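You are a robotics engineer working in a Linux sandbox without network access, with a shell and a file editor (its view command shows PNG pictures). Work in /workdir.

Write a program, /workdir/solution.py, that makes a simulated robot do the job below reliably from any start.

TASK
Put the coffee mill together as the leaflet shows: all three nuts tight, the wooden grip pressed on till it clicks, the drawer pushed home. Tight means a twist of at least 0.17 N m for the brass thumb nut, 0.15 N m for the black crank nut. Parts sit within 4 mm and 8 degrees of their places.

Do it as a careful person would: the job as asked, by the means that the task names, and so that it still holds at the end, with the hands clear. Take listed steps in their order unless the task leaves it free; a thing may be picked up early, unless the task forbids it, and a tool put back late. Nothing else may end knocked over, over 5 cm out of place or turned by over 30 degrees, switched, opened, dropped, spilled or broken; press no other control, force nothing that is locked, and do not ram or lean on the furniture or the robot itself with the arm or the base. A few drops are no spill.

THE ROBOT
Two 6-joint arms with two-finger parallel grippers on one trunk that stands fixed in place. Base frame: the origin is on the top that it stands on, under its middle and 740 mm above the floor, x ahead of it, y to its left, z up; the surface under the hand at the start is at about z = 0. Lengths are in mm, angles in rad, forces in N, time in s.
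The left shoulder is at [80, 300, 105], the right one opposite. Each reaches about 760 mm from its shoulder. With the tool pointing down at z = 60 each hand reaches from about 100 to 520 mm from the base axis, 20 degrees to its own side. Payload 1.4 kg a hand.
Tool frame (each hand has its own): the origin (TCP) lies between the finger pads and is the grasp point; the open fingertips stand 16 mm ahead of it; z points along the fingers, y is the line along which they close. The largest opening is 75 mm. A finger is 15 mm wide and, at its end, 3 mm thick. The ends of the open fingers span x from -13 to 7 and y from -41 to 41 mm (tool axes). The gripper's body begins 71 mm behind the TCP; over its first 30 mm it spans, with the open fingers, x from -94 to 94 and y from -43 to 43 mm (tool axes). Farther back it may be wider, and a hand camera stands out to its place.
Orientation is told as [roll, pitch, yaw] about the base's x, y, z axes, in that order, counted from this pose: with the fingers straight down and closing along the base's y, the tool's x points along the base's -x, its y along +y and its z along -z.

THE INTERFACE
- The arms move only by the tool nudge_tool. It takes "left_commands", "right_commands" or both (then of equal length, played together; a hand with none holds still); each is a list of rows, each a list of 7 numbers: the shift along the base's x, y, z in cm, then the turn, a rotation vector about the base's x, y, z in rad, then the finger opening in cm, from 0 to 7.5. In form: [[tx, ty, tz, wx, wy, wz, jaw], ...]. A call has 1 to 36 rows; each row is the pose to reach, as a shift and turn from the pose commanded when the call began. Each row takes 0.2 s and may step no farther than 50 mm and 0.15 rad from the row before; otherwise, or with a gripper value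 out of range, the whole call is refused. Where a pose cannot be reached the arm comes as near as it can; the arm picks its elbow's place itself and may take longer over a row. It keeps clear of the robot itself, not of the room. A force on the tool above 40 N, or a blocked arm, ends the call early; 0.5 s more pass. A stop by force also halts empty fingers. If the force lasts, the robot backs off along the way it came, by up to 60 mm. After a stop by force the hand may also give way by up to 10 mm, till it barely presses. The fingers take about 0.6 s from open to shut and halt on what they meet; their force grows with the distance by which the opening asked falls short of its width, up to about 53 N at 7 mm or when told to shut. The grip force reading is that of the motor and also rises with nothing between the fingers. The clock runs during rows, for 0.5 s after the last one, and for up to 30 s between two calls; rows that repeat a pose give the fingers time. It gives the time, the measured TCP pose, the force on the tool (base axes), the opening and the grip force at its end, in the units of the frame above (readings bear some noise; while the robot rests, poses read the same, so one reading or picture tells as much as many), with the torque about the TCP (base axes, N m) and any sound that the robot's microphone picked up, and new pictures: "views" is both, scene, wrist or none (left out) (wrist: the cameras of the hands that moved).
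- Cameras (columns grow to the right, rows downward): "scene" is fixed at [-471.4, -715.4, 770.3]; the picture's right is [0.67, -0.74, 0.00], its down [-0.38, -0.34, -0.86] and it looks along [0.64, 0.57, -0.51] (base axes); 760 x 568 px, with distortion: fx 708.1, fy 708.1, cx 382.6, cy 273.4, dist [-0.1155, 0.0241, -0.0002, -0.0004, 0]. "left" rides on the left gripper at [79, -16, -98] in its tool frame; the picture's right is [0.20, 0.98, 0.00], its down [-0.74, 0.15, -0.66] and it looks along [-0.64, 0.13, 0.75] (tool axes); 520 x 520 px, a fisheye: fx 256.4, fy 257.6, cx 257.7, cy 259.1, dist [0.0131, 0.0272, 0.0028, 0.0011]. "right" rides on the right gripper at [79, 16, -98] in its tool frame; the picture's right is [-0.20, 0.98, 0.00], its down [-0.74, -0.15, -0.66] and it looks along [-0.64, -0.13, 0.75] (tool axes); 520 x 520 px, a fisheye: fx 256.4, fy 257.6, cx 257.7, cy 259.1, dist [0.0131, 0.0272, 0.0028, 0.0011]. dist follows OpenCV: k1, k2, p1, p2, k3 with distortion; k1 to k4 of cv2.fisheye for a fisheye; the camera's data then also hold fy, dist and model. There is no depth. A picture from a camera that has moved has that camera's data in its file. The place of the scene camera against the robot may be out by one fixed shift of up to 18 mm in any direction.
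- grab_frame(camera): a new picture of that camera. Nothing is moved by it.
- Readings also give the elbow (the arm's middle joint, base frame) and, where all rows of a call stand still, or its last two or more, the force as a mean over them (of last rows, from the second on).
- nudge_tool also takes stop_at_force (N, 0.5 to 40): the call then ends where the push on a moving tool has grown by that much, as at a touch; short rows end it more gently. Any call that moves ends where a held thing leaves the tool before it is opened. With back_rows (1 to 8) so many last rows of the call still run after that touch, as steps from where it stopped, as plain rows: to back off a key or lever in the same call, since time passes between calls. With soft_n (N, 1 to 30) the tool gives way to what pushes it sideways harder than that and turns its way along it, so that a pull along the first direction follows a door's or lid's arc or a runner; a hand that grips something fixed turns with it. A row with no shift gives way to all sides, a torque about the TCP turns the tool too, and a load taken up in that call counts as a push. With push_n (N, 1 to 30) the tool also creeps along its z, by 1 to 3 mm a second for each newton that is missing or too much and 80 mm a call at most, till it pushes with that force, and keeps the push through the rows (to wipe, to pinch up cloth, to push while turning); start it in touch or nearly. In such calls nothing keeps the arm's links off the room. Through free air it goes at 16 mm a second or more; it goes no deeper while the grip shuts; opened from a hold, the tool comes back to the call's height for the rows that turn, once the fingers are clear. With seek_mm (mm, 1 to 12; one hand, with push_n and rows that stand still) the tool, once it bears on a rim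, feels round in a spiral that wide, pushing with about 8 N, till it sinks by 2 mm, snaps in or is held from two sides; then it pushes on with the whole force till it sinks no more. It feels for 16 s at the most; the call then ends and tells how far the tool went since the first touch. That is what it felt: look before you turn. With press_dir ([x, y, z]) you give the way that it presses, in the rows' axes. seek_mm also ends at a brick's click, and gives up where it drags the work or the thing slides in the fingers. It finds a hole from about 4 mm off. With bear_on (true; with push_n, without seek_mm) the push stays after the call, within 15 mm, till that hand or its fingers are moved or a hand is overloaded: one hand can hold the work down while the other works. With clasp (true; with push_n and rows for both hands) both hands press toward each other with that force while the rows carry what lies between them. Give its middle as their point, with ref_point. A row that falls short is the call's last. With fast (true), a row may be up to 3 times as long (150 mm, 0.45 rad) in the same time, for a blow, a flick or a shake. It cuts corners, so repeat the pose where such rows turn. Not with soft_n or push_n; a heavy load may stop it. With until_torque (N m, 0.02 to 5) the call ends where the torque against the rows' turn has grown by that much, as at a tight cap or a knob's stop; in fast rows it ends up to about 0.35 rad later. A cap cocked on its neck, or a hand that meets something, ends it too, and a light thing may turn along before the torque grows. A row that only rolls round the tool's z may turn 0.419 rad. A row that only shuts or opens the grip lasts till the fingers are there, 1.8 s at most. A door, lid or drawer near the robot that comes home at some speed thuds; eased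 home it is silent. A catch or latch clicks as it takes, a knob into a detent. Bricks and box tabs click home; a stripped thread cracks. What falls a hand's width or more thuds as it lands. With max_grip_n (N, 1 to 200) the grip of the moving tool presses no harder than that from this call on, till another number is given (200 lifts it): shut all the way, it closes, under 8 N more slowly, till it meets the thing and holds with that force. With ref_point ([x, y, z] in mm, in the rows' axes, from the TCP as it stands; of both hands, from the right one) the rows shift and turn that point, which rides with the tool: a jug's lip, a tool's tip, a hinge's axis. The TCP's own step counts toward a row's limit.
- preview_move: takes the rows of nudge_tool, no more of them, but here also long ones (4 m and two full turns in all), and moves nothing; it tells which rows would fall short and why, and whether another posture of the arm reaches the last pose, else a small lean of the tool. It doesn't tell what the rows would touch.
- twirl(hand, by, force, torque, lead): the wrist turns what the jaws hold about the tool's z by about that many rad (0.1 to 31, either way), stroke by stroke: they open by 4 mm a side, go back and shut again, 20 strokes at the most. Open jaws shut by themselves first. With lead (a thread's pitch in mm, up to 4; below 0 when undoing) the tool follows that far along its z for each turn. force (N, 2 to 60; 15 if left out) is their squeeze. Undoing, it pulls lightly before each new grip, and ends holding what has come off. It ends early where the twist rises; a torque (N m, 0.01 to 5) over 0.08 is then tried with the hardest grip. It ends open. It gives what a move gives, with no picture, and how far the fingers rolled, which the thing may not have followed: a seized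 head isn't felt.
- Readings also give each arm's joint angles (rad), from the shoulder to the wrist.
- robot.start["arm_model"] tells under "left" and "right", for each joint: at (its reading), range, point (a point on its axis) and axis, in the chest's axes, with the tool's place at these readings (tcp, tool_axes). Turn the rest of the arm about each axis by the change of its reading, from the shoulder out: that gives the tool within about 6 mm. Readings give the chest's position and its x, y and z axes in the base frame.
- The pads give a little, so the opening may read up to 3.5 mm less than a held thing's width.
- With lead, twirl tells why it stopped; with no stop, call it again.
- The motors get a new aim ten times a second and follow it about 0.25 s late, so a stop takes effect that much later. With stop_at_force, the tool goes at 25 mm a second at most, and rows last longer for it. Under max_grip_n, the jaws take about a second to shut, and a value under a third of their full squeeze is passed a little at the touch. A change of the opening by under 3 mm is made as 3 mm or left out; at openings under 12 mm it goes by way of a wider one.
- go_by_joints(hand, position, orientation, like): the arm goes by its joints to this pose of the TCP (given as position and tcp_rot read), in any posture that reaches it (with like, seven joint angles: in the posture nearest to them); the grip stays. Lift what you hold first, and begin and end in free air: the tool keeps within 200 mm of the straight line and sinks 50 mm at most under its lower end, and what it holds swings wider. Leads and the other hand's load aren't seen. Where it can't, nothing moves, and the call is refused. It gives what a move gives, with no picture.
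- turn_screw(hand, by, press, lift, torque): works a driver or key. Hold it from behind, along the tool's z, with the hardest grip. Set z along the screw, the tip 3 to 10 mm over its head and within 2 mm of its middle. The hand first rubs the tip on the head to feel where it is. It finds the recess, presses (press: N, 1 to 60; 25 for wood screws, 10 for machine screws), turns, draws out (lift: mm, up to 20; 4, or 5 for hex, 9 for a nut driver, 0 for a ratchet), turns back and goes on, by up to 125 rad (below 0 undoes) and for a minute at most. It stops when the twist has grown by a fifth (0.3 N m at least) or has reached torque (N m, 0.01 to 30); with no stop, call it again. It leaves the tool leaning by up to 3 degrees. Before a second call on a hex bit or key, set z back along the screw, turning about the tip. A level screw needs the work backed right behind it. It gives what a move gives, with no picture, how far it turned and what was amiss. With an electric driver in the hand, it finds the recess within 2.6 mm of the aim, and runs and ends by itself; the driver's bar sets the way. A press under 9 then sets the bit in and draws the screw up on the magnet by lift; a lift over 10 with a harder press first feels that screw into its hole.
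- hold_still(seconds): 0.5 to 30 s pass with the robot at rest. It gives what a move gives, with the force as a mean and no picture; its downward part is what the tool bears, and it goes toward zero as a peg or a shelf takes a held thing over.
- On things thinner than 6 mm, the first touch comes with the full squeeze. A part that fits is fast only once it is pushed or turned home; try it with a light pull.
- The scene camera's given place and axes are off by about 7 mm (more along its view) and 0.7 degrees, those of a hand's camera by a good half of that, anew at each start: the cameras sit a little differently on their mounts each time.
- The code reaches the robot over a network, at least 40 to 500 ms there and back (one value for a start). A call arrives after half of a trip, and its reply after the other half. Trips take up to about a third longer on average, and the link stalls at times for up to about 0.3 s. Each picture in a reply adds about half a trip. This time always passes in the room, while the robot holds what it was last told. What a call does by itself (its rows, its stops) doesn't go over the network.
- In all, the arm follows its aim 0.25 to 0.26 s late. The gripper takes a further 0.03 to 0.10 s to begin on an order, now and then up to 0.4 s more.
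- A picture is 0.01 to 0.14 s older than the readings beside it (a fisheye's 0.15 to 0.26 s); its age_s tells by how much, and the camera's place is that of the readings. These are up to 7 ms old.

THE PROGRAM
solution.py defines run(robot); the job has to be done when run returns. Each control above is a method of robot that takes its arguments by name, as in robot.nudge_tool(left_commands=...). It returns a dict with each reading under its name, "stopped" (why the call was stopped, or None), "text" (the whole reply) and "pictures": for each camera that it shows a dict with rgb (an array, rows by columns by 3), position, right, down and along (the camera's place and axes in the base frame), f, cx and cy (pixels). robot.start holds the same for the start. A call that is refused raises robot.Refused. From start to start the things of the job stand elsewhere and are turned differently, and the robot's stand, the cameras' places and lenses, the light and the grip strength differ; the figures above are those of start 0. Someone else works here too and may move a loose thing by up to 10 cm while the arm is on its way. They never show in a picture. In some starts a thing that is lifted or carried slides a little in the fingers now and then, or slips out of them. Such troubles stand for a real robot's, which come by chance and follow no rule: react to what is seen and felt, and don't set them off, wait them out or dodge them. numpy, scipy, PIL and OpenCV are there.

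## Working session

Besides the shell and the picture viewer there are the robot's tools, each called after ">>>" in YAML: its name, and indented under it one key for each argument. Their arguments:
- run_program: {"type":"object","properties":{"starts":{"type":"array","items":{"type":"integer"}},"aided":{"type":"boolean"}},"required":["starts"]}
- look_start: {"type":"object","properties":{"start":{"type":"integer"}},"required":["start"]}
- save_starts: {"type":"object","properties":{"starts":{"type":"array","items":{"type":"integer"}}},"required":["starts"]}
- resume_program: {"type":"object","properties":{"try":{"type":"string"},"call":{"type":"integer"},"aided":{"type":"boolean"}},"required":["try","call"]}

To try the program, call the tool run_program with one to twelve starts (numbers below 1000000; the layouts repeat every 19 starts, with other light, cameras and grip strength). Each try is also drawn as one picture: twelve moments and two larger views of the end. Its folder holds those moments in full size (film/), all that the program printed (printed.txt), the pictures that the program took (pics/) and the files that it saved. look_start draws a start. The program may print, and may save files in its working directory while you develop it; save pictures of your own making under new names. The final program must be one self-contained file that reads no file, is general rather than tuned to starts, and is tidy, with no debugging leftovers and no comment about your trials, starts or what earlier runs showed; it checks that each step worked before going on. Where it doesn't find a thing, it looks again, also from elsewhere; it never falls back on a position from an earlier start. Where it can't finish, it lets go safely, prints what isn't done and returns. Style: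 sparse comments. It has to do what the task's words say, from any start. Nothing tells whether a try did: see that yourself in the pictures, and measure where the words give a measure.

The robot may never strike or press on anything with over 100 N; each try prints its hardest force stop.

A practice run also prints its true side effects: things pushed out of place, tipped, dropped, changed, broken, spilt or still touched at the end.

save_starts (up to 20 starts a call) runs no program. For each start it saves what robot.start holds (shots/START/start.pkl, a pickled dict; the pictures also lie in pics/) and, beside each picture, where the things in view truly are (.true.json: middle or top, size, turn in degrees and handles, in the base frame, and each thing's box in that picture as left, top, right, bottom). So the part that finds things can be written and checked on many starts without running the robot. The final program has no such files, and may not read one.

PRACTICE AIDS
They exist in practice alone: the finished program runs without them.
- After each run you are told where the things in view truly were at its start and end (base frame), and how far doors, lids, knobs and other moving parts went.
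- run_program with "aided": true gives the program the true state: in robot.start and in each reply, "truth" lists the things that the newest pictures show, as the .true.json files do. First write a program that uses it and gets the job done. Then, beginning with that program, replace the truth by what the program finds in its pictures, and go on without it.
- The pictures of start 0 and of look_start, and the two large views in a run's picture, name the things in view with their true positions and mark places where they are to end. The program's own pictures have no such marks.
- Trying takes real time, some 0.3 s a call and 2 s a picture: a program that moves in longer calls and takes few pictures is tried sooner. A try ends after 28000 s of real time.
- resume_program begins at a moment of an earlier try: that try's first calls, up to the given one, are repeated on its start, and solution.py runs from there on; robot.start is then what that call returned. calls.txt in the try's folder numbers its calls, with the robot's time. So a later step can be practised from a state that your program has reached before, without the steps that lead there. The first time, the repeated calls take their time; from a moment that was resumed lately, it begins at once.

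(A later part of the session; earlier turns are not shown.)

```bash
cd /workdir/dev; cat world.py survey.py
```

```text
class World:
    """Where the things are."""

    def __init__(self, boards):
        self.boards = sorted(boards, key=lambda T: T[1, 3])
        self.things = {}
        self.fitted = {}
        self.home, self.bases = None, BASES.items
        self.cup = self.boards[1] @ pose(p=(5, -50, BOARD))

    def region(self):
        return (40, self.boards[0][1, 3] - 330), (540, self.boards[1][1, 3] + 230)

    def without(self, name):
        other = World(self.boards)
        other.things = {n: T for n, T in self.things.items() if n != name}
        return other

    def fixed(self):
        """The table and the boards come first."""
        return [block(-400, 1000, -900, 900, -60, 0), *(item for T in self.boards for item in placed(BULK['board'], T)),
                post(60, 0, 100), (pose(ry(-0.336), (-88, 0, 340)), vec(32, 32, 280), -1), *placed(BULK['pegs'], self.boards[0]),
                *placed(BULK['cup'], self.boards[1] @ pose(p=(5, -50, 0))), *self.bases]

    def bulk(self, *without):
        return [item for name, T in self.things.items() if name not in without for item in placed(BULK[kind(name)], T)]

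    def taken(self, name):
        bases = [post(75, 0, 200, *shoulder(side)[:2]) for side in ('left', 'right')]
        cup = [] if name == 'spindle' else placed(BULK['cup'], self.boards[1] @ pose(p=(5, -50, 0)))
        return Obstacles(self.bulk(name) + bases + cup + [post(70, 0, 300, 0, 0)])

    def support(self, P):
        height = np.zeros(P.shape[:-1])
        for T in self.boards:
            height[(np.abs(apply(inv(T), P)[..., :2]) < [124, 104]).all(-1)] = BOARD
        return np.where((np.abs(apply(inv(self.boards[0]), P)[..., :2] - [85, 0]) < [5, 12]).all(-1), 16, height)

    def leeway(self, name, T):
        """How far a thing found near T may be off it; it may lean where the ground under it is uneven."""
        under = self.support(apply(T, SHAPES[name].corners))
        if name == 'crank' or np.ptp(under) > 0 and name not in ('body', 'leaflet', 'washer'):
            return vec(5, 5, 3, 0.15, 0.15, 0.15)
        return vec(5, 5, 0.8, 0.03, 0.03, 0.15) * (1 if SHAPES[name].radius < 70 else vec(3, 3, 1, 0.2, 0.2, 1))

    def put_mill(self, T):
        self.things['body'] = T
        for name, seat in self.fitted.items():
            self.things[name] = T @ seat

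    def mark_fitted(self, name, T):
        self.fitted[name], self.things[name] = inv(self.things['body']) @ T, T

    def turn_crank(self, angle, keep=0.0):
        """Notes a turn of the crank, and keeps only a share of its lean and shift off the spindle."""
        seat = self.fitted['crank']
        level = pose(rz(heading_of(seat)) @ ry(0.02), UP * SEATS['crank'].height)
        step = pose(rz(angle)) @ moved(level, keep * change(level, seat)) @ inv(seat)
        for name in {'crank', 'grip'} & set(self.fitted):
            self.mark_fitted(name, self.things['body'] @ step @ self.fitted[name])

    def update(self, poses):
        self.put_mill(poses['body'])
        for name, T in poses.items():
            if name in self.fitted:
                self.mark_fitted(name, T)
            else:
                self.things[name] = T

    def shows(self, name):
        return dict(ring='hopper', bush='cover', washer='cap').get(name) not in self.fitted
# Heading from the shoulder, distance, height, tilt, lean and roll of the right hand; the left one mirrors them.
SURVEY = [(0, 290, 200, 14, 0, 0), (-12, 170, 195, 12, 0, 0), (15, 210, 195, 10, -6, -75), (22, 330, 195, 18, -8, -60),
          (38, 400, 190, 24, 0, 0), (48, 330, 205, 38, 12, 20), (58, 240, 200, 12, 0, 0), (45, 260, 195, 10, 8, 70),
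          (12, 300, 195, 14, 10, 65)]
UNKNOWN = [block(-300, 900, -900, 900, -50, 0), block(100, 420, -200, 520, 0, 125), block(480, 900, -300, 420, 0, 270)]
HAND_PLAY = vec(2, 2, 1.5, 0.007, 0.007, 0.007)
MILL_PLAY = vec(3, 3, 0.02)
HELD_PLAY = vec(1.5, 0.4, 1.0, 0.015, 0.08, 0.02)
PIVOTS = dict(spindle=(0, 0, 0), crank=(0, 0, 6))
CRANK_PLAY = vec(0.5, 0.5, 0.3, 0.025, 0.025, 0.04)
Sight = namedtuple('Sight', 'view score')
LOOSE = 'hopper drawer cover dish spindle ring crank washer nut1 nut2 cap bush grip'.split()


def survey_pose(side, heading, distance, height, tilt, lean, roll):
    s = 1 if side == 'right' else -1
    heading, tilt, lean, roll = np.radians([s * heading, tilt, s * lean, s * roll])
    return pose(rz(heading) @ ry(-tilt) @ rx(lean) @ DOWN @ rz(-roll),
                shoulder(side) * [1, 1, 0] + rz(heading) @ vec(distance, 0, height))


def parked(side):
    return vec(0.75 if side == 'left' else -0.75, -0.25, 1.55, 1.2, 0, 0)


def middle(name, T):
    return apply(T, SHAPES[kind(name)].middle)


def tilt_of(T):
    return np.arccos(np.clip(T[2, 2], -1, 1))


def tidy(name, T):
    """A round thing's pose with its y axis level."""
    if LOOKS[kind(name)][2]:
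        return T
    return pose(rz(np.arctan2(T[1, 2], T[0, 2])) @ ry(tilt_of(T)), T[:3, 3])


def slipped(arm, view):
    """The grasp that fits the picture best, among those that a slide in the fingers may have led to."""
    shape, down, found = SHAPES[kind(arm.held)], -arm.tool[2, :3], []
    for slide in (0, 4, -4, 8, 13):
        for turn in np.array([0, -1, 1, -2, 2]) * min(5 / shape.radius, 0.22):
            part = moved(inv(arm.grasp), np.r_[slide * down, 0, turn, 0], vec(0, 0, 6))
            f = fit([(view, shape)], lambda x: [inv(arm.mount) @ moved(part, x, vec(0, 0, 6))], HELD_PLAY, reaches=(5, 3, 2))
            found.append((f.score[0] - 0.1 * bool(slide or turn), part if found else None, f.x))
    _, part, x = max(found, key=lambda f: f[0])
    #D note('slipped', sorted([round(f[0], 2) for f in found])[-3:], found[0][0], part is not None and change(inv(arm.grasp), moved(part, x, vec(0, 0, 6))))
    return arm.grasp if part is None else inv(moved(part, x, vec(0, 0, 6)))


def best_guess(view, name, guesses, play):
    """The merit and the pose of the guess from which a part fits the view best."""
    def tried(T):
        f = fit([(view, SHAPES[name])], lambda x: [inv(view.C) @ moved(T, x)], play, reaches=(6, 3, 2))
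        return (f.score[0] - 0.2) * f.seen[0] ** 0.5, moved(T, f.x)

    found = [tried(T) for T in guesses]
    #D note('guesses', name, np.array(sorted(f[0] for f in found)[::-1][:6]))
    return max(found, key=lambda f: f[0])


class Lookout:
    """Both arms, and what their cameras find."""

    def __init__(self, robot):
        self.robot, self.readings = robot, dict(robot.start)
        self.arms = [Arm(robot, side, self.readings) for side in ('right', 'left')]
        self.world, self.sweeps = None, 0

    def other(self, arm):
        return self.arms[arm is self.arms[0]]

    def scene(self, *without):
        return self.world.fixed() + self.world.bulk(*without) if self.world else UNKNOWN

    def obstacles(self, arm, *without):
        other = self.other(arm)
        return Obstacles(self.scene(arm.held, *without) + other.bulk(other.q, other.gap))

    def airspace(self, arm):
        """The obstacles for travel, which keeps above low things wherever they may have been put."""
        return Obstacles(self.obstacles(arm).items + [block(-400, 1000, -900, 900, -60, 28)])

    def park(self, arm):
        if np.abs(arm.q - parked(arm.side)).max() > 0.1:
            arm.travel(parked(arm.side), self.airspace(arm))

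    def use(self, arm):
        self.park(self.other(arm))
        return arm

    def nearest(self, point):
        return min(self.arms, key=lambda arm: np.linalg.norm(point - shoulder(arm.side)))

    def sweep(self, arm):
        self.use(arm)
        views, aside = [], (0, 9, -8)[self.sweeps // 2 % 3]
        self.sweeps += 1
        for k, (heading, *place) in enumerate(SURVEY):
            arm.jaw = (75, 50, 30)[k % 3]
            q = arm.solve(survey_pose(arm.side, heading + aside, *place))
            if margin(q) > 0 and arm.route(q, self.obstacles(arm)):
                arm.travel(q, self.obstacles(arm), look=True)
                views.append(arm.snap())
        return views

    def survey(self):
        views, first = [], {arm: [] for arm in self.arms}
        if not self.sweeps:
            first = {arm: [arm.view()] for arm in self.arms}
            for arm in self.arms:
                arm.play([vec(-10, 0, 12, 0, 0, 0), vec(-20, 0, 40, 0, -0.12, 0), vec(-30, 0, 70, 0, -0.24, 0)])
        for arm in self.arms:
            seen = first[arm] + self.sweep(arm)
            fit_mount(arm, seen[:7])
            views += map(arm.prepare, seen)
        marks = [(SHAPES['board'], T) for T in rough_calibration(views, self.arms)]
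        world = World(calibrate(views, self.arms, marks, (8, 5, 3, 2))[0])
        mills = search('body', views, world, *world.region())
        if not mills:
            raise Trouble('the mill was not found')
        marks = [(SHAPES['board'], T) for T in world.boards] + [(SHAPES['body'], mills[0].pose)]
        *boards, mill = calibrate(views, self.arms, marks, (10, 8, 5, 3, 2, 2))[0]
        world = World(boards)
        world.put_mill(face_studs(flat(*mill[:2, 3], heading_of(mill)), best_views(views, middle('body', mill), 14)))
        world.home, world.bases = world.things['body'], [placed([item], arm.base)[0] for item, arm in zip(BASES.items, self.arms)]
        for view in views:
            view.screens = [(SHAPES['body'], inv(view.C) @ world.things['body'])]
        world.things['leaflet'] = find_leaflet(views, world).pose
        for name in LOOSE:
            found = search(kind(name), views, world, *world.region(), hints=[world.cup] * (name == 'spindle'))
            #D note(name, found and (found[0].edge, middle(name, found[0].pose), np.degrees(tilt_of(found[0].pose))))
            if found and found[0].edge > 0.33:
                world.things[name] = tidy(name, found[0].pose)
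        self.world = world
        self.face_drawer(views)

    def face_drawer(self, views):
        """Settles on which of its two possible sides the mill has the drawer's opening."""
        ways = [self.world.things['body'] @ pose(rz(turn)) for turn in (0, np.pi)]
        for attempt in range(5):
            votes = [(shows_opening(T, view), k) for k, T in enumerate(ways) for view in views]
            votes = [k if seen else 1 - k for seen, k in votes if seen is not None]
            if votes:
                return self.world.put_mill(ways[int(np.mean(votes) > 0.5)])
            T = min(ways, key=lambda T: -T[0, 1])
            point = apply(T, (0, -75, 22))
            arm = self.nearest(point) if attempt % 2 == 0 else self.other(self.nearest(point))
            views = [self.look_at(arm, point, views[-1:], lambda eye: 12 * max(0.55 - facing(T, eye), 0)).view]
        raise Trouble("the drawer's opening was not found")

    def look_at(self, arm, point, before=(), rate=lambda eye: 0, far=165, **free):
        """Observes a point from a place unlike those of the views before."""
        def cost(option):
            alike = [unit(option[2] - point) @ unit(view.C[:3, 3] - point) for view in before]
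            return option[0] + rate(option[2]) + 12 * max([a - 0.8 for a in alike] + [0])

        obstacles = self.airspace(self.use(arm))
        for _, q, _ in sorted(look_poses(arm, point, obstacles, far), key=cost)[:6]:
            arm.jaw = arm.jaw if arm.held else 75
            if arm.route(q, obstacles):
                arm.travel(q, obstacles, look=True)
                return self.observe(arm, **free)
        raise Trouble(f'the {arm.side} hand cannot look there')

    def observe(self, arm, boards=True, slip=0.5, search=False, **free):
        """Takes a picture and fits to it the hand's place, the mill's, the held part's, and those of the free things.

        Each free thing comes with how far it may have moved."""
        world, before = self.world, arm.drift
        arm.drift = np.eye(4)
        view, tool, other = arm.picture(), arm.tool, self.other(arm)
        view.screens = [(FINGER, inv(view.C) @ other.tool @ np.diag([1, s, 1, 1]) @ pose(p=(0, other.gap / 2, 0))) for s in (1, -1)]
        if search:
            arm.grasp = slipped(arm, view)
        if 'crank' in world.fitted:
            world.turn_crank(0, 0.5)
            free = {'crank': CRANK_PLAY, **free}
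        free = {name: np.diag(play) if play.ndim == 1 else play for name, play in free.items()}
        mill, part, hand = world.things['body'], inv(arm.grasp), tool[:3, 3]
        seats = {name: seat for name, seat in dict(world.fitted, body=np.eye(4)).items() if world.shows(name)}
        loose = {name: world.things[name] for name in free if name not in seats}
        marks = [*zip(('board1', 'board2'), world.boards), ('cup', shifted(world.cup, -BOARD * UP))] * boards
        names = [*seats, *loose, *(name for name, _ in marks), *[arm.held] * bool(arm.held)]
        slots = {name: slice(16 + 6 * k, 22 + 6 * k) for k, name in enumerate(free)}

        def own(name, T, x):
            pivot = PIVOTS.get(name, SHAPES[kind(name)].middle)
            return moved(T, free[name] @ x[slots[name]], apply(T, pivot)) if name in free else T

        def state(x):
            base = moved(mill, (*x[6:8], 0, 0, 0, x[8]))
            things = {name: own(name, T, x) for name, T in [*((name, base @ seat) for name, seat in seats.items()), *loose.items()]}
            if 'grip' in seats:
                things['grip'] = own('grip', things['crank'] @ inv(seats['crank']) @ seats['grip'], x)
            return moved(np.eye(4), x, hand), things, moved(part, x[9:15], vec(0, 0, 6))

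        def poses(x):
            drift, things, in_hand = state(x)
            inward, held = inv(drift @ view.C), inv(arm.mount) @ in_hand
            held[:3, 3] *= 1 + x[15]
            return [inward @ T for T in [*things.values(), *(T for _, T in marks)]] + [held] * bool(arm.held)

        size = 0.25 / SHAPES[kind(arm.held)].radius if arm.held else 1
        prior = np.r_[HAND_PLAY, MILL_PLAY * (0.01 if other.held else 1), HELD_PLAY * slip, size, np.ones(6 * len(free))]
        start = np.r_[change(tool, before @ tool) * 0.7, np.zeros(len(prior) - 6)]
        found = fit([(view, SHAPES[kind(name)]) for name in names], poses, prior, start, (9, 6, 4, 2, 2))
        arm.drift, things, in_hand = state(found.x)
        arm.grasp, view.C = inv(in_hand), arm.drift @ view.C
        world.update(things)
        view.screens = [(SHAPES['body'], inv(view.C) @ world.things['body']), (SHAPES['cup'], inv(view.C) @ shifted(world.cup, -BOARD * UP))]
        score = {name: value if seen > 15 else None for name, value, seen in zip(names, found.score, found.seen)}
        #D note('obs', found.x[:6], 'mill', found.x[6:9], *([arm.held, found.x[9:15], found.x[15] * 100] if arm.held else []), *[(n, free[n] @ found.x[k]) for n, k in slots.items()], ' '.join('%s:%d' % (n[:3], v * 100) for n, v in score.items() if v is not None))
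        #D last = arm.held or (list(free) or [0])[-1]
        #D last and show(view, {**{n: world.things[n] for n in [*seats, *loose] if n != last}, last: arm.part if arm.held else world.things[last]}, 'obs')
        return Sight(view, score)

    def watch(self, arm, poses, point):
        """Has the other hand look at a point from the side, clear of the arm at these poses. Returns whether it can."""
        helper, own = self.other(arm), unit(point - apply(poses[-1], arm.mount[:3, 3]))
        space = self.airspace(helper)
        obstacles = Obstacles(space.items + [item for T in poses for item in arm.bulk(arm.solve(T), arm.gap + 10)])

        def cost(option):
            ray = unit(point - option[2])
            return option[0] + 8 * (own @ ray) ** 2 + 6 * ray[2] ** 2

        helper.jaw = 75
        for _, q, _ in sorted(look_poses(helper, point, obstacles, 175, (20, 35, 50, 65), (10, 25, 39)), key=cost)[:5]:
            if helper.route(q, space):
                helper.travel(q, space, look=True)
                #D note('watch', helper.side, apply(helper.tool, helper.mount[:3, 3]) - point, own)
                return True
        return False

    def cross_check(self, arm):
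        """Has the other hand's camera measure the held part along the line of sight of the camera that rides with it."""
        name, part, across = arm.held, arm.part, arm.tool[:3, 1]
        ray = unit(part[:3, 3] - apply(arm.tool, arm.mount[:3, 3]))
        axes = np.c_[ray, across, np.cross(ray, across)]
        self.world.things[name] = part
        play = np.kron(np.eye(2), axes) * [2.5, 0.3, 0.4, 0.006, 0.03, 0.006]
        score = self.observe(self.other(arm), False, **{name: play}).score[name]
        part = self.world.things.pop(name)
        if (score or 0) > 0.22:
            arm.grasp = inv(part) @ arm.tool

    def locate_mill(self, sure=0.3):
        """Makes sure that the mill is where it was, and finds it again if it is not."""
        world, views, was = self.world, [], self.world.things['body']
        centre = middle('body', was)
        near = self.nearest(centre)
        for arm in (near, self.other(near), near):
            sight = self.look_at(arm, centre + 30 * UP, views, far=260)
            if (sight.score['body'] or 0) > sure:
                return
            sight.view.screens = []
            views.append(sight.view)
        found = search('body', views, World(world.boards), centre - 160, centre + 160)
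        if not found or found[0].edge < 0.3:
            raise Trouble('the mill was not found')
        T = found[0].pose
        world.put_mill(flat(*T[:2, 3], heading_of(was) + wrap(heading_of(T) - heading_of(was), np.pi / 2)))

    def locate(self, name):
        """Looks for a loose thing where it was, then round about, then all over the table."""
        world, views = self.world, []
        T = world.things.get(name)
        if T is not None:
            centre = middle(name, T)
            for reach in (45, 130, 130):
                views.append(self.look_at(self.nearest(centre), centre, views).view)
                found = search(kind(name), views, world.without(name), centre - reach, centre + reach, [T], 5)
                #D note('locate', name, [(round(f.edge, 2), round(f.merit, 1), int(np.degrees(tilt_of(f.pose)))) for f in found[:4]])
                #D found and show(views[-1], {name: found[0].pose}, 'locate')
                if found and found[0].edge > 0.37:
                    world.things[name] = tidy(name, found[0].pose)
                    return world.things[name]
        world.things.pop(name, None)
        for arm in self.arms:
            views += map(arm.prepare, self.sweep(arm))
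        found = search(kind(name), views, world, *world.region())
        if not found or found[0].edge < 0.33:
            raise Trouble(f'the {LABELS[kind(name)]} was not found')
        world.things[name] = tidy(name, found[0].pose)
        return world.things[name]
```

```bash
cd /workdir/dev; cat plan.py handle.py
```

```text
Grasp = namedtuple('Grasp', 'pose width cost tilt')
Plan = namedtuple('Plan', 'arm grasp pick place cost')

# Where a part is taken: the point between the pads, its width there, and the headings of the hand (degrees).
HOLDS = dict(
    ring=[((0, 0, 11), 43.4, [0])], spindle=[((0, 0, 68), 9.8, [0]), ((0, 0, 80), 9.8, [0])],
    hopper=[((0, 0, 47), 60.4, range(0, 180, 15))], nut=[((0, 0, 14), 24.3, [0])], bush=[((0, 0, 14), 23.9, [0])],
    cover=[((0, 0, 10.5), 35.4, [0])], washer=[((0, 0, 1.4), 21.5, [0])], cap=[((0, 0, 15.3), 28, [0])],
    grip=[((0, 0, 24), 28.8, [0])], crank=[((0, 0, 8), 20, [0, 180])],
    drawer=[((0, 16, 26), 55.4, [90, 270]), ((0, -2.3, 36.5), 9.6, [0, 180])])
HOLDS_UPSIDE_DOWN = dict(
    HOLDS, nut=[((0, 0, 9.5), 24.3, [0])], bush=[((0, 0, 8.3), 23.9, [0])], cap=[((0, 0, 14.5), 28, [0])],
    ring=[((0, 0, 7), 43.4, [0])], cover=[((0, 0, 2), 60.8, [0])], hopper=[((0, 0, 10), 59.5, [0])])


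@lru_cache(None)
def grasps(name, tilts=range(-50, 71, 10), depths=(4, 8, 11)):
    found, own = [], Obstacles(BULK[name])
    for tilt in tilts:
        for point, width, headings in (HOLDS_UPSIDE_DOWN if abs(tilt) > 110 else HOLDS)[name]:
            for heading in headings:
                R = hand_frame(np.radians(heading), np.radians(tilt))
                for depth in depths:
                    across = depth / 7 if abs(tilt) > 110 else np.clip(-1 + depth * tilt / 150, -1.5, 2)
                    G = pose(R, point - R @ vec(across, 0, depth))
                    if own.clearance(carry(G, hand_balls(opened(width)))) > -1:
                        found.append(Grasp(G, width, min(abs(tilt) / 40, 1.8) ** 2 + (depth / 11) ** 2, tilt))
    return sorted(found, key=lambda g: g.cost)


def rough_grasps(name, start):
    """Holds across a part's middle from any side: good enough to lift it out of a tight place."""
    shape, found = SHAPES[name], []
    for yaw in np.arange(12) * np.pi / 6:
        for tilt in (0, 0.45, -0.45):
            R = start[:3, :3].T @ hand_frame(yaw, tilt)
            across = (shape.corners - shape.middle) @ R[:, 1]
            point = shape.middle + R[:, 1] * (across.max() + across.min()) / 2
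            found += [Grasp(pose(R, point - depth * R[:, 2]), np.ptp(across), np.ptp(across) / 4, None) for depth in (8, 11)]
    return sorted((g for g in found if g.width < 62), key=lambda g: g.cost)


def opened(width, room=7):
    return min(width + min(2 * room, width), 75)


def strain(arm, T, gaps, obstacles, least=1.0):
    """A cost for having the hand at T, or None where it cannot be."""
    q = arm.solve(T)
    if margin(q) < 0.05 or any(np.abs(q - barred).max() < 0.13 for barred in arm.barred):
        return None
    balls = np.vstack([hand_balls(gap, arm.palm) for gap in gaps])
    clear = obstacles.clearance(carry(T, balls), least + 11)
    own = arm.body_clearance(q, balls, obstacles) if clear > least else 0
    if own < 8:
        return None
    tight = 0.5 * np.exp((least - clear) / 2.5) + 2 * np.exp((8 - own) / 6) + np.exp((0.05 - margin(q)) / 0.08)
    return tight + 0.08 * q[5] ** 2 + 0.1 * q[4] ** 2


def total(costs):
    """The sum of costs that are worked out one by one; None as soon as one is."""
    result = 0
    for cost in costs:
        if cost is None:
            return None
        result += cost
    return result


def backed(T, by):
    return T @ pose(p=(0, 0, -by))


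def turned(T, angle, centre):
    return moved(T, vec(0, 0, 0, 0, 0, angle), centre)


def cheapest(options, cost):
    rated = [(c, k) for k, c in enumerate(map(cost, options)) if c is not None]
    return (min(rated)[0], options[min(rated)[1]]) if rated else (None, None)


def spun(name, T, G, step=10):
    """T @ G for all turns about its z that leave the part as it is."""
    return [T @ pose(rz(turn)) @ G for turn in np.radians(np.arange(0, 360, LOOKS[name][2] or step))]


def pick_cost(arm, T, width, obstacles):
    if T[2, 2] > -0.55 or abs(T[2, 1]) > 0.25:
        return None
    gap, far = opened(width), np.linalg.norm(T[:2, 3] - shoulder(arm.side)[:2])
    stages = [(T, [gap, width], 1.0), (backed(T, 18), [gap], 2), (backed(T, 40), [gap], 4), (shifted(T, 45 * UP), [width], 3)]
    cost = total(strain(arm, U, gaps, obstacles, least) for U, gaps, least in stages)
    return cost and cost + 20 * T[2, 1] ** 2 + (max(far - 380, 0) / 130) ** 2


def best_pick(arm, name, start, grasp, obstacles):
    if start is None:
        return 0, None
    return cheapest(spun(name, start, grasp.pose), lambda T: pick_cost(arm, T, grasp.width, obstacles))


def place_cost(arm, T, width, obstacles, way):
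    """`way` leads from the part's seat out into free air."""
    gap = opened(width, 4)
    stages = [(T, [width, gap], 0.6), (shifted(T, way), [width], 3), (shifted(T, way / 2), [width], 1.5),
              (shifted(T, 30 * UP), [gap], 1.5)]
    return total(strain(arm, U, gaps, obstacles, least) for U, gaps, least in stages)


def span(arm, T, centre, width, obstacles, limit=-3.4):
    """How far toward the limit the hand can turn from T about the upright through a point."""
    angles = np.linspace(0, limit, int(abs(limit) / 0.2) + 2)
    for angle, further in zip(angles, angles[1:]):
        if strain(arm, turned(T, further, centre), [width, opened(width)], obstacles, 2) is None:
            return abs(angle)
    return abs(limit)


def plan_carry(arms, name, start, choices, ends, cost, obstacles):
    """The cheapest way to take a part from its start (None: from anywhere) to one of ends(grasp), or None."""
    best = None
    for grasp in choices:
        for arm in arms:
            if best and grasp.cost > best.cost - 0.6:
                return best
            pick, at = best_pick(arm, name, start, grasp, obstacles)
            if pick is None or best and grasp.cost + pick > best.cost - 0.3:
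                continue
            place, to = cheapest(ends(grasp), lambda T: cost(arm, T, grasp))
            if place is not None and (best is None or grasp.cost + pick + place < best.cost):
                best = Plan(arm, grasp, at, to, grasp.cost + pick + place)
    return best


def plan_strokes(arms, name, seat, obstacles):
    """The hold on a nut from which the hand can turn it farthest clockwise: a plan whose cost is that angle."""
    best = Plan(None, None, None, None, 0)
    for grasp in grasps(name, range(10, 50, 5), (8,)):
        for arm in arms:
            poses = spun(name, seat, grasp.pose)
            free = [total(strain(arm, shifted(T, UP * up), [grasp.width, opened(grasp.width)], obstacles, 2) for up in (0, 7))
                    is not None for T in poses]
            for k, T in enumerate(poses):
                steps = next((n for n in range(19) if not free[k - n]), 19) - 1
                if np.radians(10 * steps) > best.cost * 1.1 and place_cost(arm, T, opened(grasp.width), obstacles, 35 * UP):
                    best = Plan(arm, grasp, None, T, np.radians(10 * steps))
    return best


def set_on(name, T, grasp, spot):
    """The hand's pose T, shifted so that the held part stands on the spot."""
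    part = T @ inv(grasp)
    return shifted(T, spot - [*apply(part, SHAPES[name].middle)[:2], apply(part, SHAPES[name].corners)[:, 2].min()])


def look_poses(arm, point, obstacles, far=165.0, tilts=(0, 15, 30, 45), angles=(8, 24)):
    """Joint readings from which the hand's camera sees a point clear of the fingers, easiest first."""
    found = []
    outward = np.arctan2(*(point - shoulder(arm.side))[1::-1])
    for reach in (far, far + 40, far + 90):
        for tilt in tilts:
            for swing in (0, -30, 30, -60, 60, -95, 95):
                for angle in angles:
                    R = hand_frame(outward + np.radians(swing), np.radians(tilt))
                    T = pose(R, point - R @ (arm.mount[:3, 3] + reach * ry(-np.radians(angle))[:, 2]))
                    cost, eye = strain(arm, T, [75], obstacles, 14), apply(T, arm.mount[:3, 3])
                    if cost is not None:
                        hidden = obstacles.distances(np.linspace(point + unit(eye - point) * 25, eye, 16)).min() < 6
                        found.append((cost + (reach - far) / 60 + (tilt + angle - tilts[1] - angles[0]) ** 2 / 2500 + 3 * hidden, arm.solve(T), eye))
    return sorted(found, key=lambda f: f[0])
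SIDE_TILT = dict(cap=96)
TOUCH = np.zeros(3)


class Handler(Lookout):
    """Takes things up, stands them up and passes them from one hand to the other by way of the table."""

    def go(self, arm, T, **free):
        arm.travel(arm.solve(T), self.airspace(arm), look=True)
        return self.observe(arm, search=bool(arm.held), **free)

    def go_to_mill(self, arm, T, **free):
        score = self.go(arm, T, boards=False, **free).score['body']
        #D note('at mill', score)
        if score is not None and score < 0.15:
            raise Trouble('the mill is no longer where it was seen')

    def pick(self, name, plan):
        arm, world, width, sort = self.use(plan.arm), self.world, plan.grasp.width, kind(name)
        was = world.things[name]
        leeway = {name: world.leeway(sort, was) * 0.5}
        arm.jaw = min(width + 36, 75)
        if (self.go(arm, backed(plan.pick, 40), **leeway).score[name] or 0) < 0.27:
            raise Trouble(f'the {LABELS[sort]} is no longer where it was seen')
        T = shifted(plan.pick, middle(name, world.things[name]) - middle(name, was))
        if LOOKS[sort][2]:
            T = world.things[name] @ inv(was) @ plan.pick
        arm.jaw = opened(width)
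        arm.line(backed(T, 18))
        if arm.slide(T, 4, stop_at_force=14) and apart(arm.tool, T)[0] > 5:
            raise Trouble(f'the fingers met something on their way to the {LABELS[sort]}')
        arm.settle(T, 2.0, 2)
        arm.set_jaw(0, 40, look=True)
        #D note('gripped', name, arm.gap, width, change(T, arm.tool))
        if not (width - 4.5 if plan.grasp.tilt is not None else 0.4 * width) < arm.gap < width + 2.5:
            raise Trouble(f'the {LABELS[sort]} was missed')
        self.observe(arm, **leeway)
        part = min(spun(sort, world.things.pop(name), np.eye(4), 2), key=lambda U: apart(U @ plan.grasp.pose, arm.tool)[1])
        grasp = inv(part) @ arm.tool
        arm.hold(name, grasp @ pose(p=(0, apply(inv(grasp), plan.grasp.pose[:3, 3])[1], 0)))
        #D note('in hand', change(inv(plan.grasp.pose), inv(arm.grasp)), apply(inv(arm.tool) @ part, plan.grasp.pose[:3, 3])[1])
        arm.line(shifted(arm.tool, UP * 45), 8)
        return arm

    def put_down(self, arm, T, spot):
        name = arm.held
        self.go(arm, shifted(T, 45 * UP))
        T = set_on(kind(name), T, arm.grasp, spot)
        arm.line(shifted(T, 8 * UP), 8)
        arm.slide(shifted(T, -0.7 * UP), 2, push=TOUCH, stop_at_force=13)
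        #D note('put down', name, change(T, arm.tool), np.degrees(tilt_of(arm.part)))
        if arm.tool[2, 3] > T[2, 3] + 9:
            raise Trouble(f'something lies where the {LABELS[kind(name)]} was to be put down')
        self.world.things[name] = tidy(name, arm.part)
        arm.release(5)
        arm.line(shifted(arm.tool, 45 * UP), 8)

    def spots(self, name, near):
        """Level, open places on the boards and between them, the best first."""
        world, radius = self.world, min(SHAPES[kind(name)].radius, 40)
        grid = columns((150, world.boards[0][1, 3] - 90), (430, world.boards[1][1, 3] + 90), 15).reshape(-1, 3)
        grid[:, 2] = world.support(grid)
        around = grid[:, None] + (radius + 14) * np.array([rz(a)[:, 0] for a in np.arange(8) * np.pi / 4])
        grid = grid[np.ptp(world.support(around), axis=1) == 0]
        room = Obstacles(self.scene(name)).distances(grid + 12 * UP, slice(3, None)).min(0) - radius
        tall = Obstacles(world.bulk(name)).distances(grid + 70 * UP).min(0)
        cost = np.linalg.norm(grid - near, axis=1) / 200 + (55 / np.maximum(room, 1)) ** 2 + (90 / np.maximum(tall, 1)) ** 2
        found = []
        for k in np.argsort(cost):
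            if room[k] > 18 and all(np.linalg.norm(grid[k] - spot) > 55 for spot in found):
                found.append(grid[k])
        return found[:14]

    def has_room(self, name, T):
        """Whether a part can lie at T, on level ground and clear of other things."""
        balls = carry(T, load_balls(kind(name)))
        return np.ptp(self.world.support(balls[:, :3])) == 0 and Obstacles(self.scene(name)[3:]).clearance(balls) > 14

    def plan_shift(self, name, start, rest, spot, ending):
        """A carry that leaves the part on the spot, resting at a tilt (degrees), handy for the next hand if it can."""
        sort, obstacles = kind(name), Obstacles(self.scene(name))
        righting = [(arm, grasp) for arm in self.arms for grasp in grasps(sort, (-50, 50), (11,))]

        def ends(grasp):
            level = grasp.tilt - np.sign(grasp.tilt) * rest
            tilts = {np.sign(level) * max(abs(level) - lean, 0) for lean in ((0, 7, 14) if abs(level) > 30 else (0,))}
            return [set_on(sort, pose(hand_frame(yaw, np.radians(tilt))), grasp.pose, spot)
                    for tilt in tilts if -52 < tilt < 56 for yaw in np.arange(18) * np.pi / 9]

        def cost(arm, T, grasp):
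            place, part = place_cost(arm, T, grasp.width, obstacles, 45 * UP), T @ inv(grasp.pose)
            if place and (LOOKS[sort][2] or rest > 30):
                following = [ending[:2]] if LOOKS[sort][2] else righting
                place = self.has_room(name, part) and place + min(best_pick(a, sort, part, g, obstacles)[0] or 8 for a, g in following)
            return place + ((np.degrees(tilt_of(part)) - rest) / 12) ** 2 if place else None

        choices = grasps(sort, range(-40, 51, 10) if LOOKS[sort][2] else range(-175, 180, 5), (8, 11))
        return plan_carry(self.arms, sort, start, choices, ends, cost, obstacles)

    def plan_lift_out(self, name, start, spot):
        sort, obstacles = kind(name), Obstacles(self.scene(name))

        def ends(grasp):
            return [set_on(sort, pose(rz(yaw)) @ start @ grasp.pose, grasp.pose, spot) for yaw in np.arange(12) * np.pi / 6]

        def cost(arm, T, grasp):
            return place_cost(arm, T, grasp.width, obstacles, 45 * UP) if self.has_room(name, T @ inv(grasp.pose)) else None

        return plan_carry(self.arms, sort, start, rough_grasps(sort, start), ends, cost, obstacles)

    def shift(self, name, ending):
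        """Carries a part one stage nearer to standing where the ending's hand can take it."""
        sort, start, obstacles = kind(name), self.world.things[name], Obstacles(self.scene(name))
        tilt, here = np.degrees(tilt_of(start)), middle(name, start)
        spots = self.spots(name, here)
        open_ground = [spot for spot in self.spots(name, vec(330, here[1] / 2, 0)) if np.linalg.norm(spot - here) > 35]

        def handy(spot):
            stands = [flat(*spot[:2], yaw, spot[2]) for yaw in np.radians(np.arange(0, LOOKS[sort][2] or 1, 45))]
            return any(best_pick(ending.arm, sort, T, ending.grasp, obstacles)[0] for T in stands)

        def plans():
            if tilt < 125:
                yield from ((self.plan_shift(name, start, 0, spot, ending), spot) for spot in spots if handy(spot))
            if 30 < tilt < 125:
                yield from ((self.plan_shift(name, start, 0, spot, ending), spot) for spot in spots + open_ground[:4] if not handy(spot))
            for rest in [SIDE_TILT.get(sort, 90), tilt] if tilt > 125 else [tilt]:
                found = [(self.plan_shift(name, start, rest, spot, ending), spot) for spot in open_ground[:5]]
                yield from sorted((f for f in found if f[0]), key=lambda f: f[0].cost)
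            yield from ((self.plan_lift_out(name, start, spot), spot) for spot in open_ground[:4])

        for plan, spot in plans():
            if plan:
                #D note('shift', name, tilt, '->', plan.arm.side, spot, plan.grasp.tilt, plan.cost, np.degrees(np.arccos(-plan.pick[2, 2])), np.degrees(np.arccos(-plan.place[2, 2])), np.degrees(tilt_of(plan.place @ inv(plan.grasp.pose))))
                return self.put_down(self.pick(name, plan), plan.place, spot)
        raise Trouble(f'the {LABELS[sort]} lies where it cannot be taken')

    def fetch(self, name, planner):
        """Takes a part up as planner(start) plans, once it lies so that there is such a plan."""
        for _ in range(7):
            plan = planner(self.locate(name))
            if plan:
                #D note('plan', name, plan.arm.side, plan.cost, np.degrees(np.arccos(-plan.pick[2, 2])), np.degrees(np.arccos(-plan.place[2, 2])), plan.grasp.pose[:3, 3])
                self.pick(name, plan)
                return plan
            ending = planner(None)
            if ending is None:
                raise Trouble(f'no hand can bring the {LABELS[kind(name)]} to its place')
            self.shift(name, ending)
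        raise Trouble(f'the {LABELS[kind(name)]} could not be stood up')

    def lay_aside(self, arm):
        """Puts down whatever the hand holds."""
        name, tilt = arm.held, np.degrees(tilt_of(pose(arm.grasp[:3, :3] @ DOWN)))
        sort, obstacles = kind(name), Obstacles(self.scene())
        self.use(arm)
        for spot in self.spots(name, arm.tool[:3, 3] * [1, 1, 0]):
            upright = [set_on(sort, pose(rz(yaw)) @ arm.grasp, arm.grasp, spot) for yaw in np.arange(18) * np.pi / 9]
            plain = [set_on(sort, pose(hand_frame(yaw, lean)), arm.grasp, spot) for yaw in np.arange(18) * np.pi / 9 for lean in (0.2, 0.6)]
            for ends in (upright, plain)[:1 + (tilt > 35)]:
                ends = [T for T in ends if self.has_room(name, T @ inv(arm.grasp))]
                _, T = cheapest(ends, lambda T: place_cost(arm, T, arm.gap, obstacles, 45 * UP))
                if T is not None:
                    return self.put_down(arm, T, spot)
        raise Trouble(f'there is no place to put the {LABELS[sort]} down')
```

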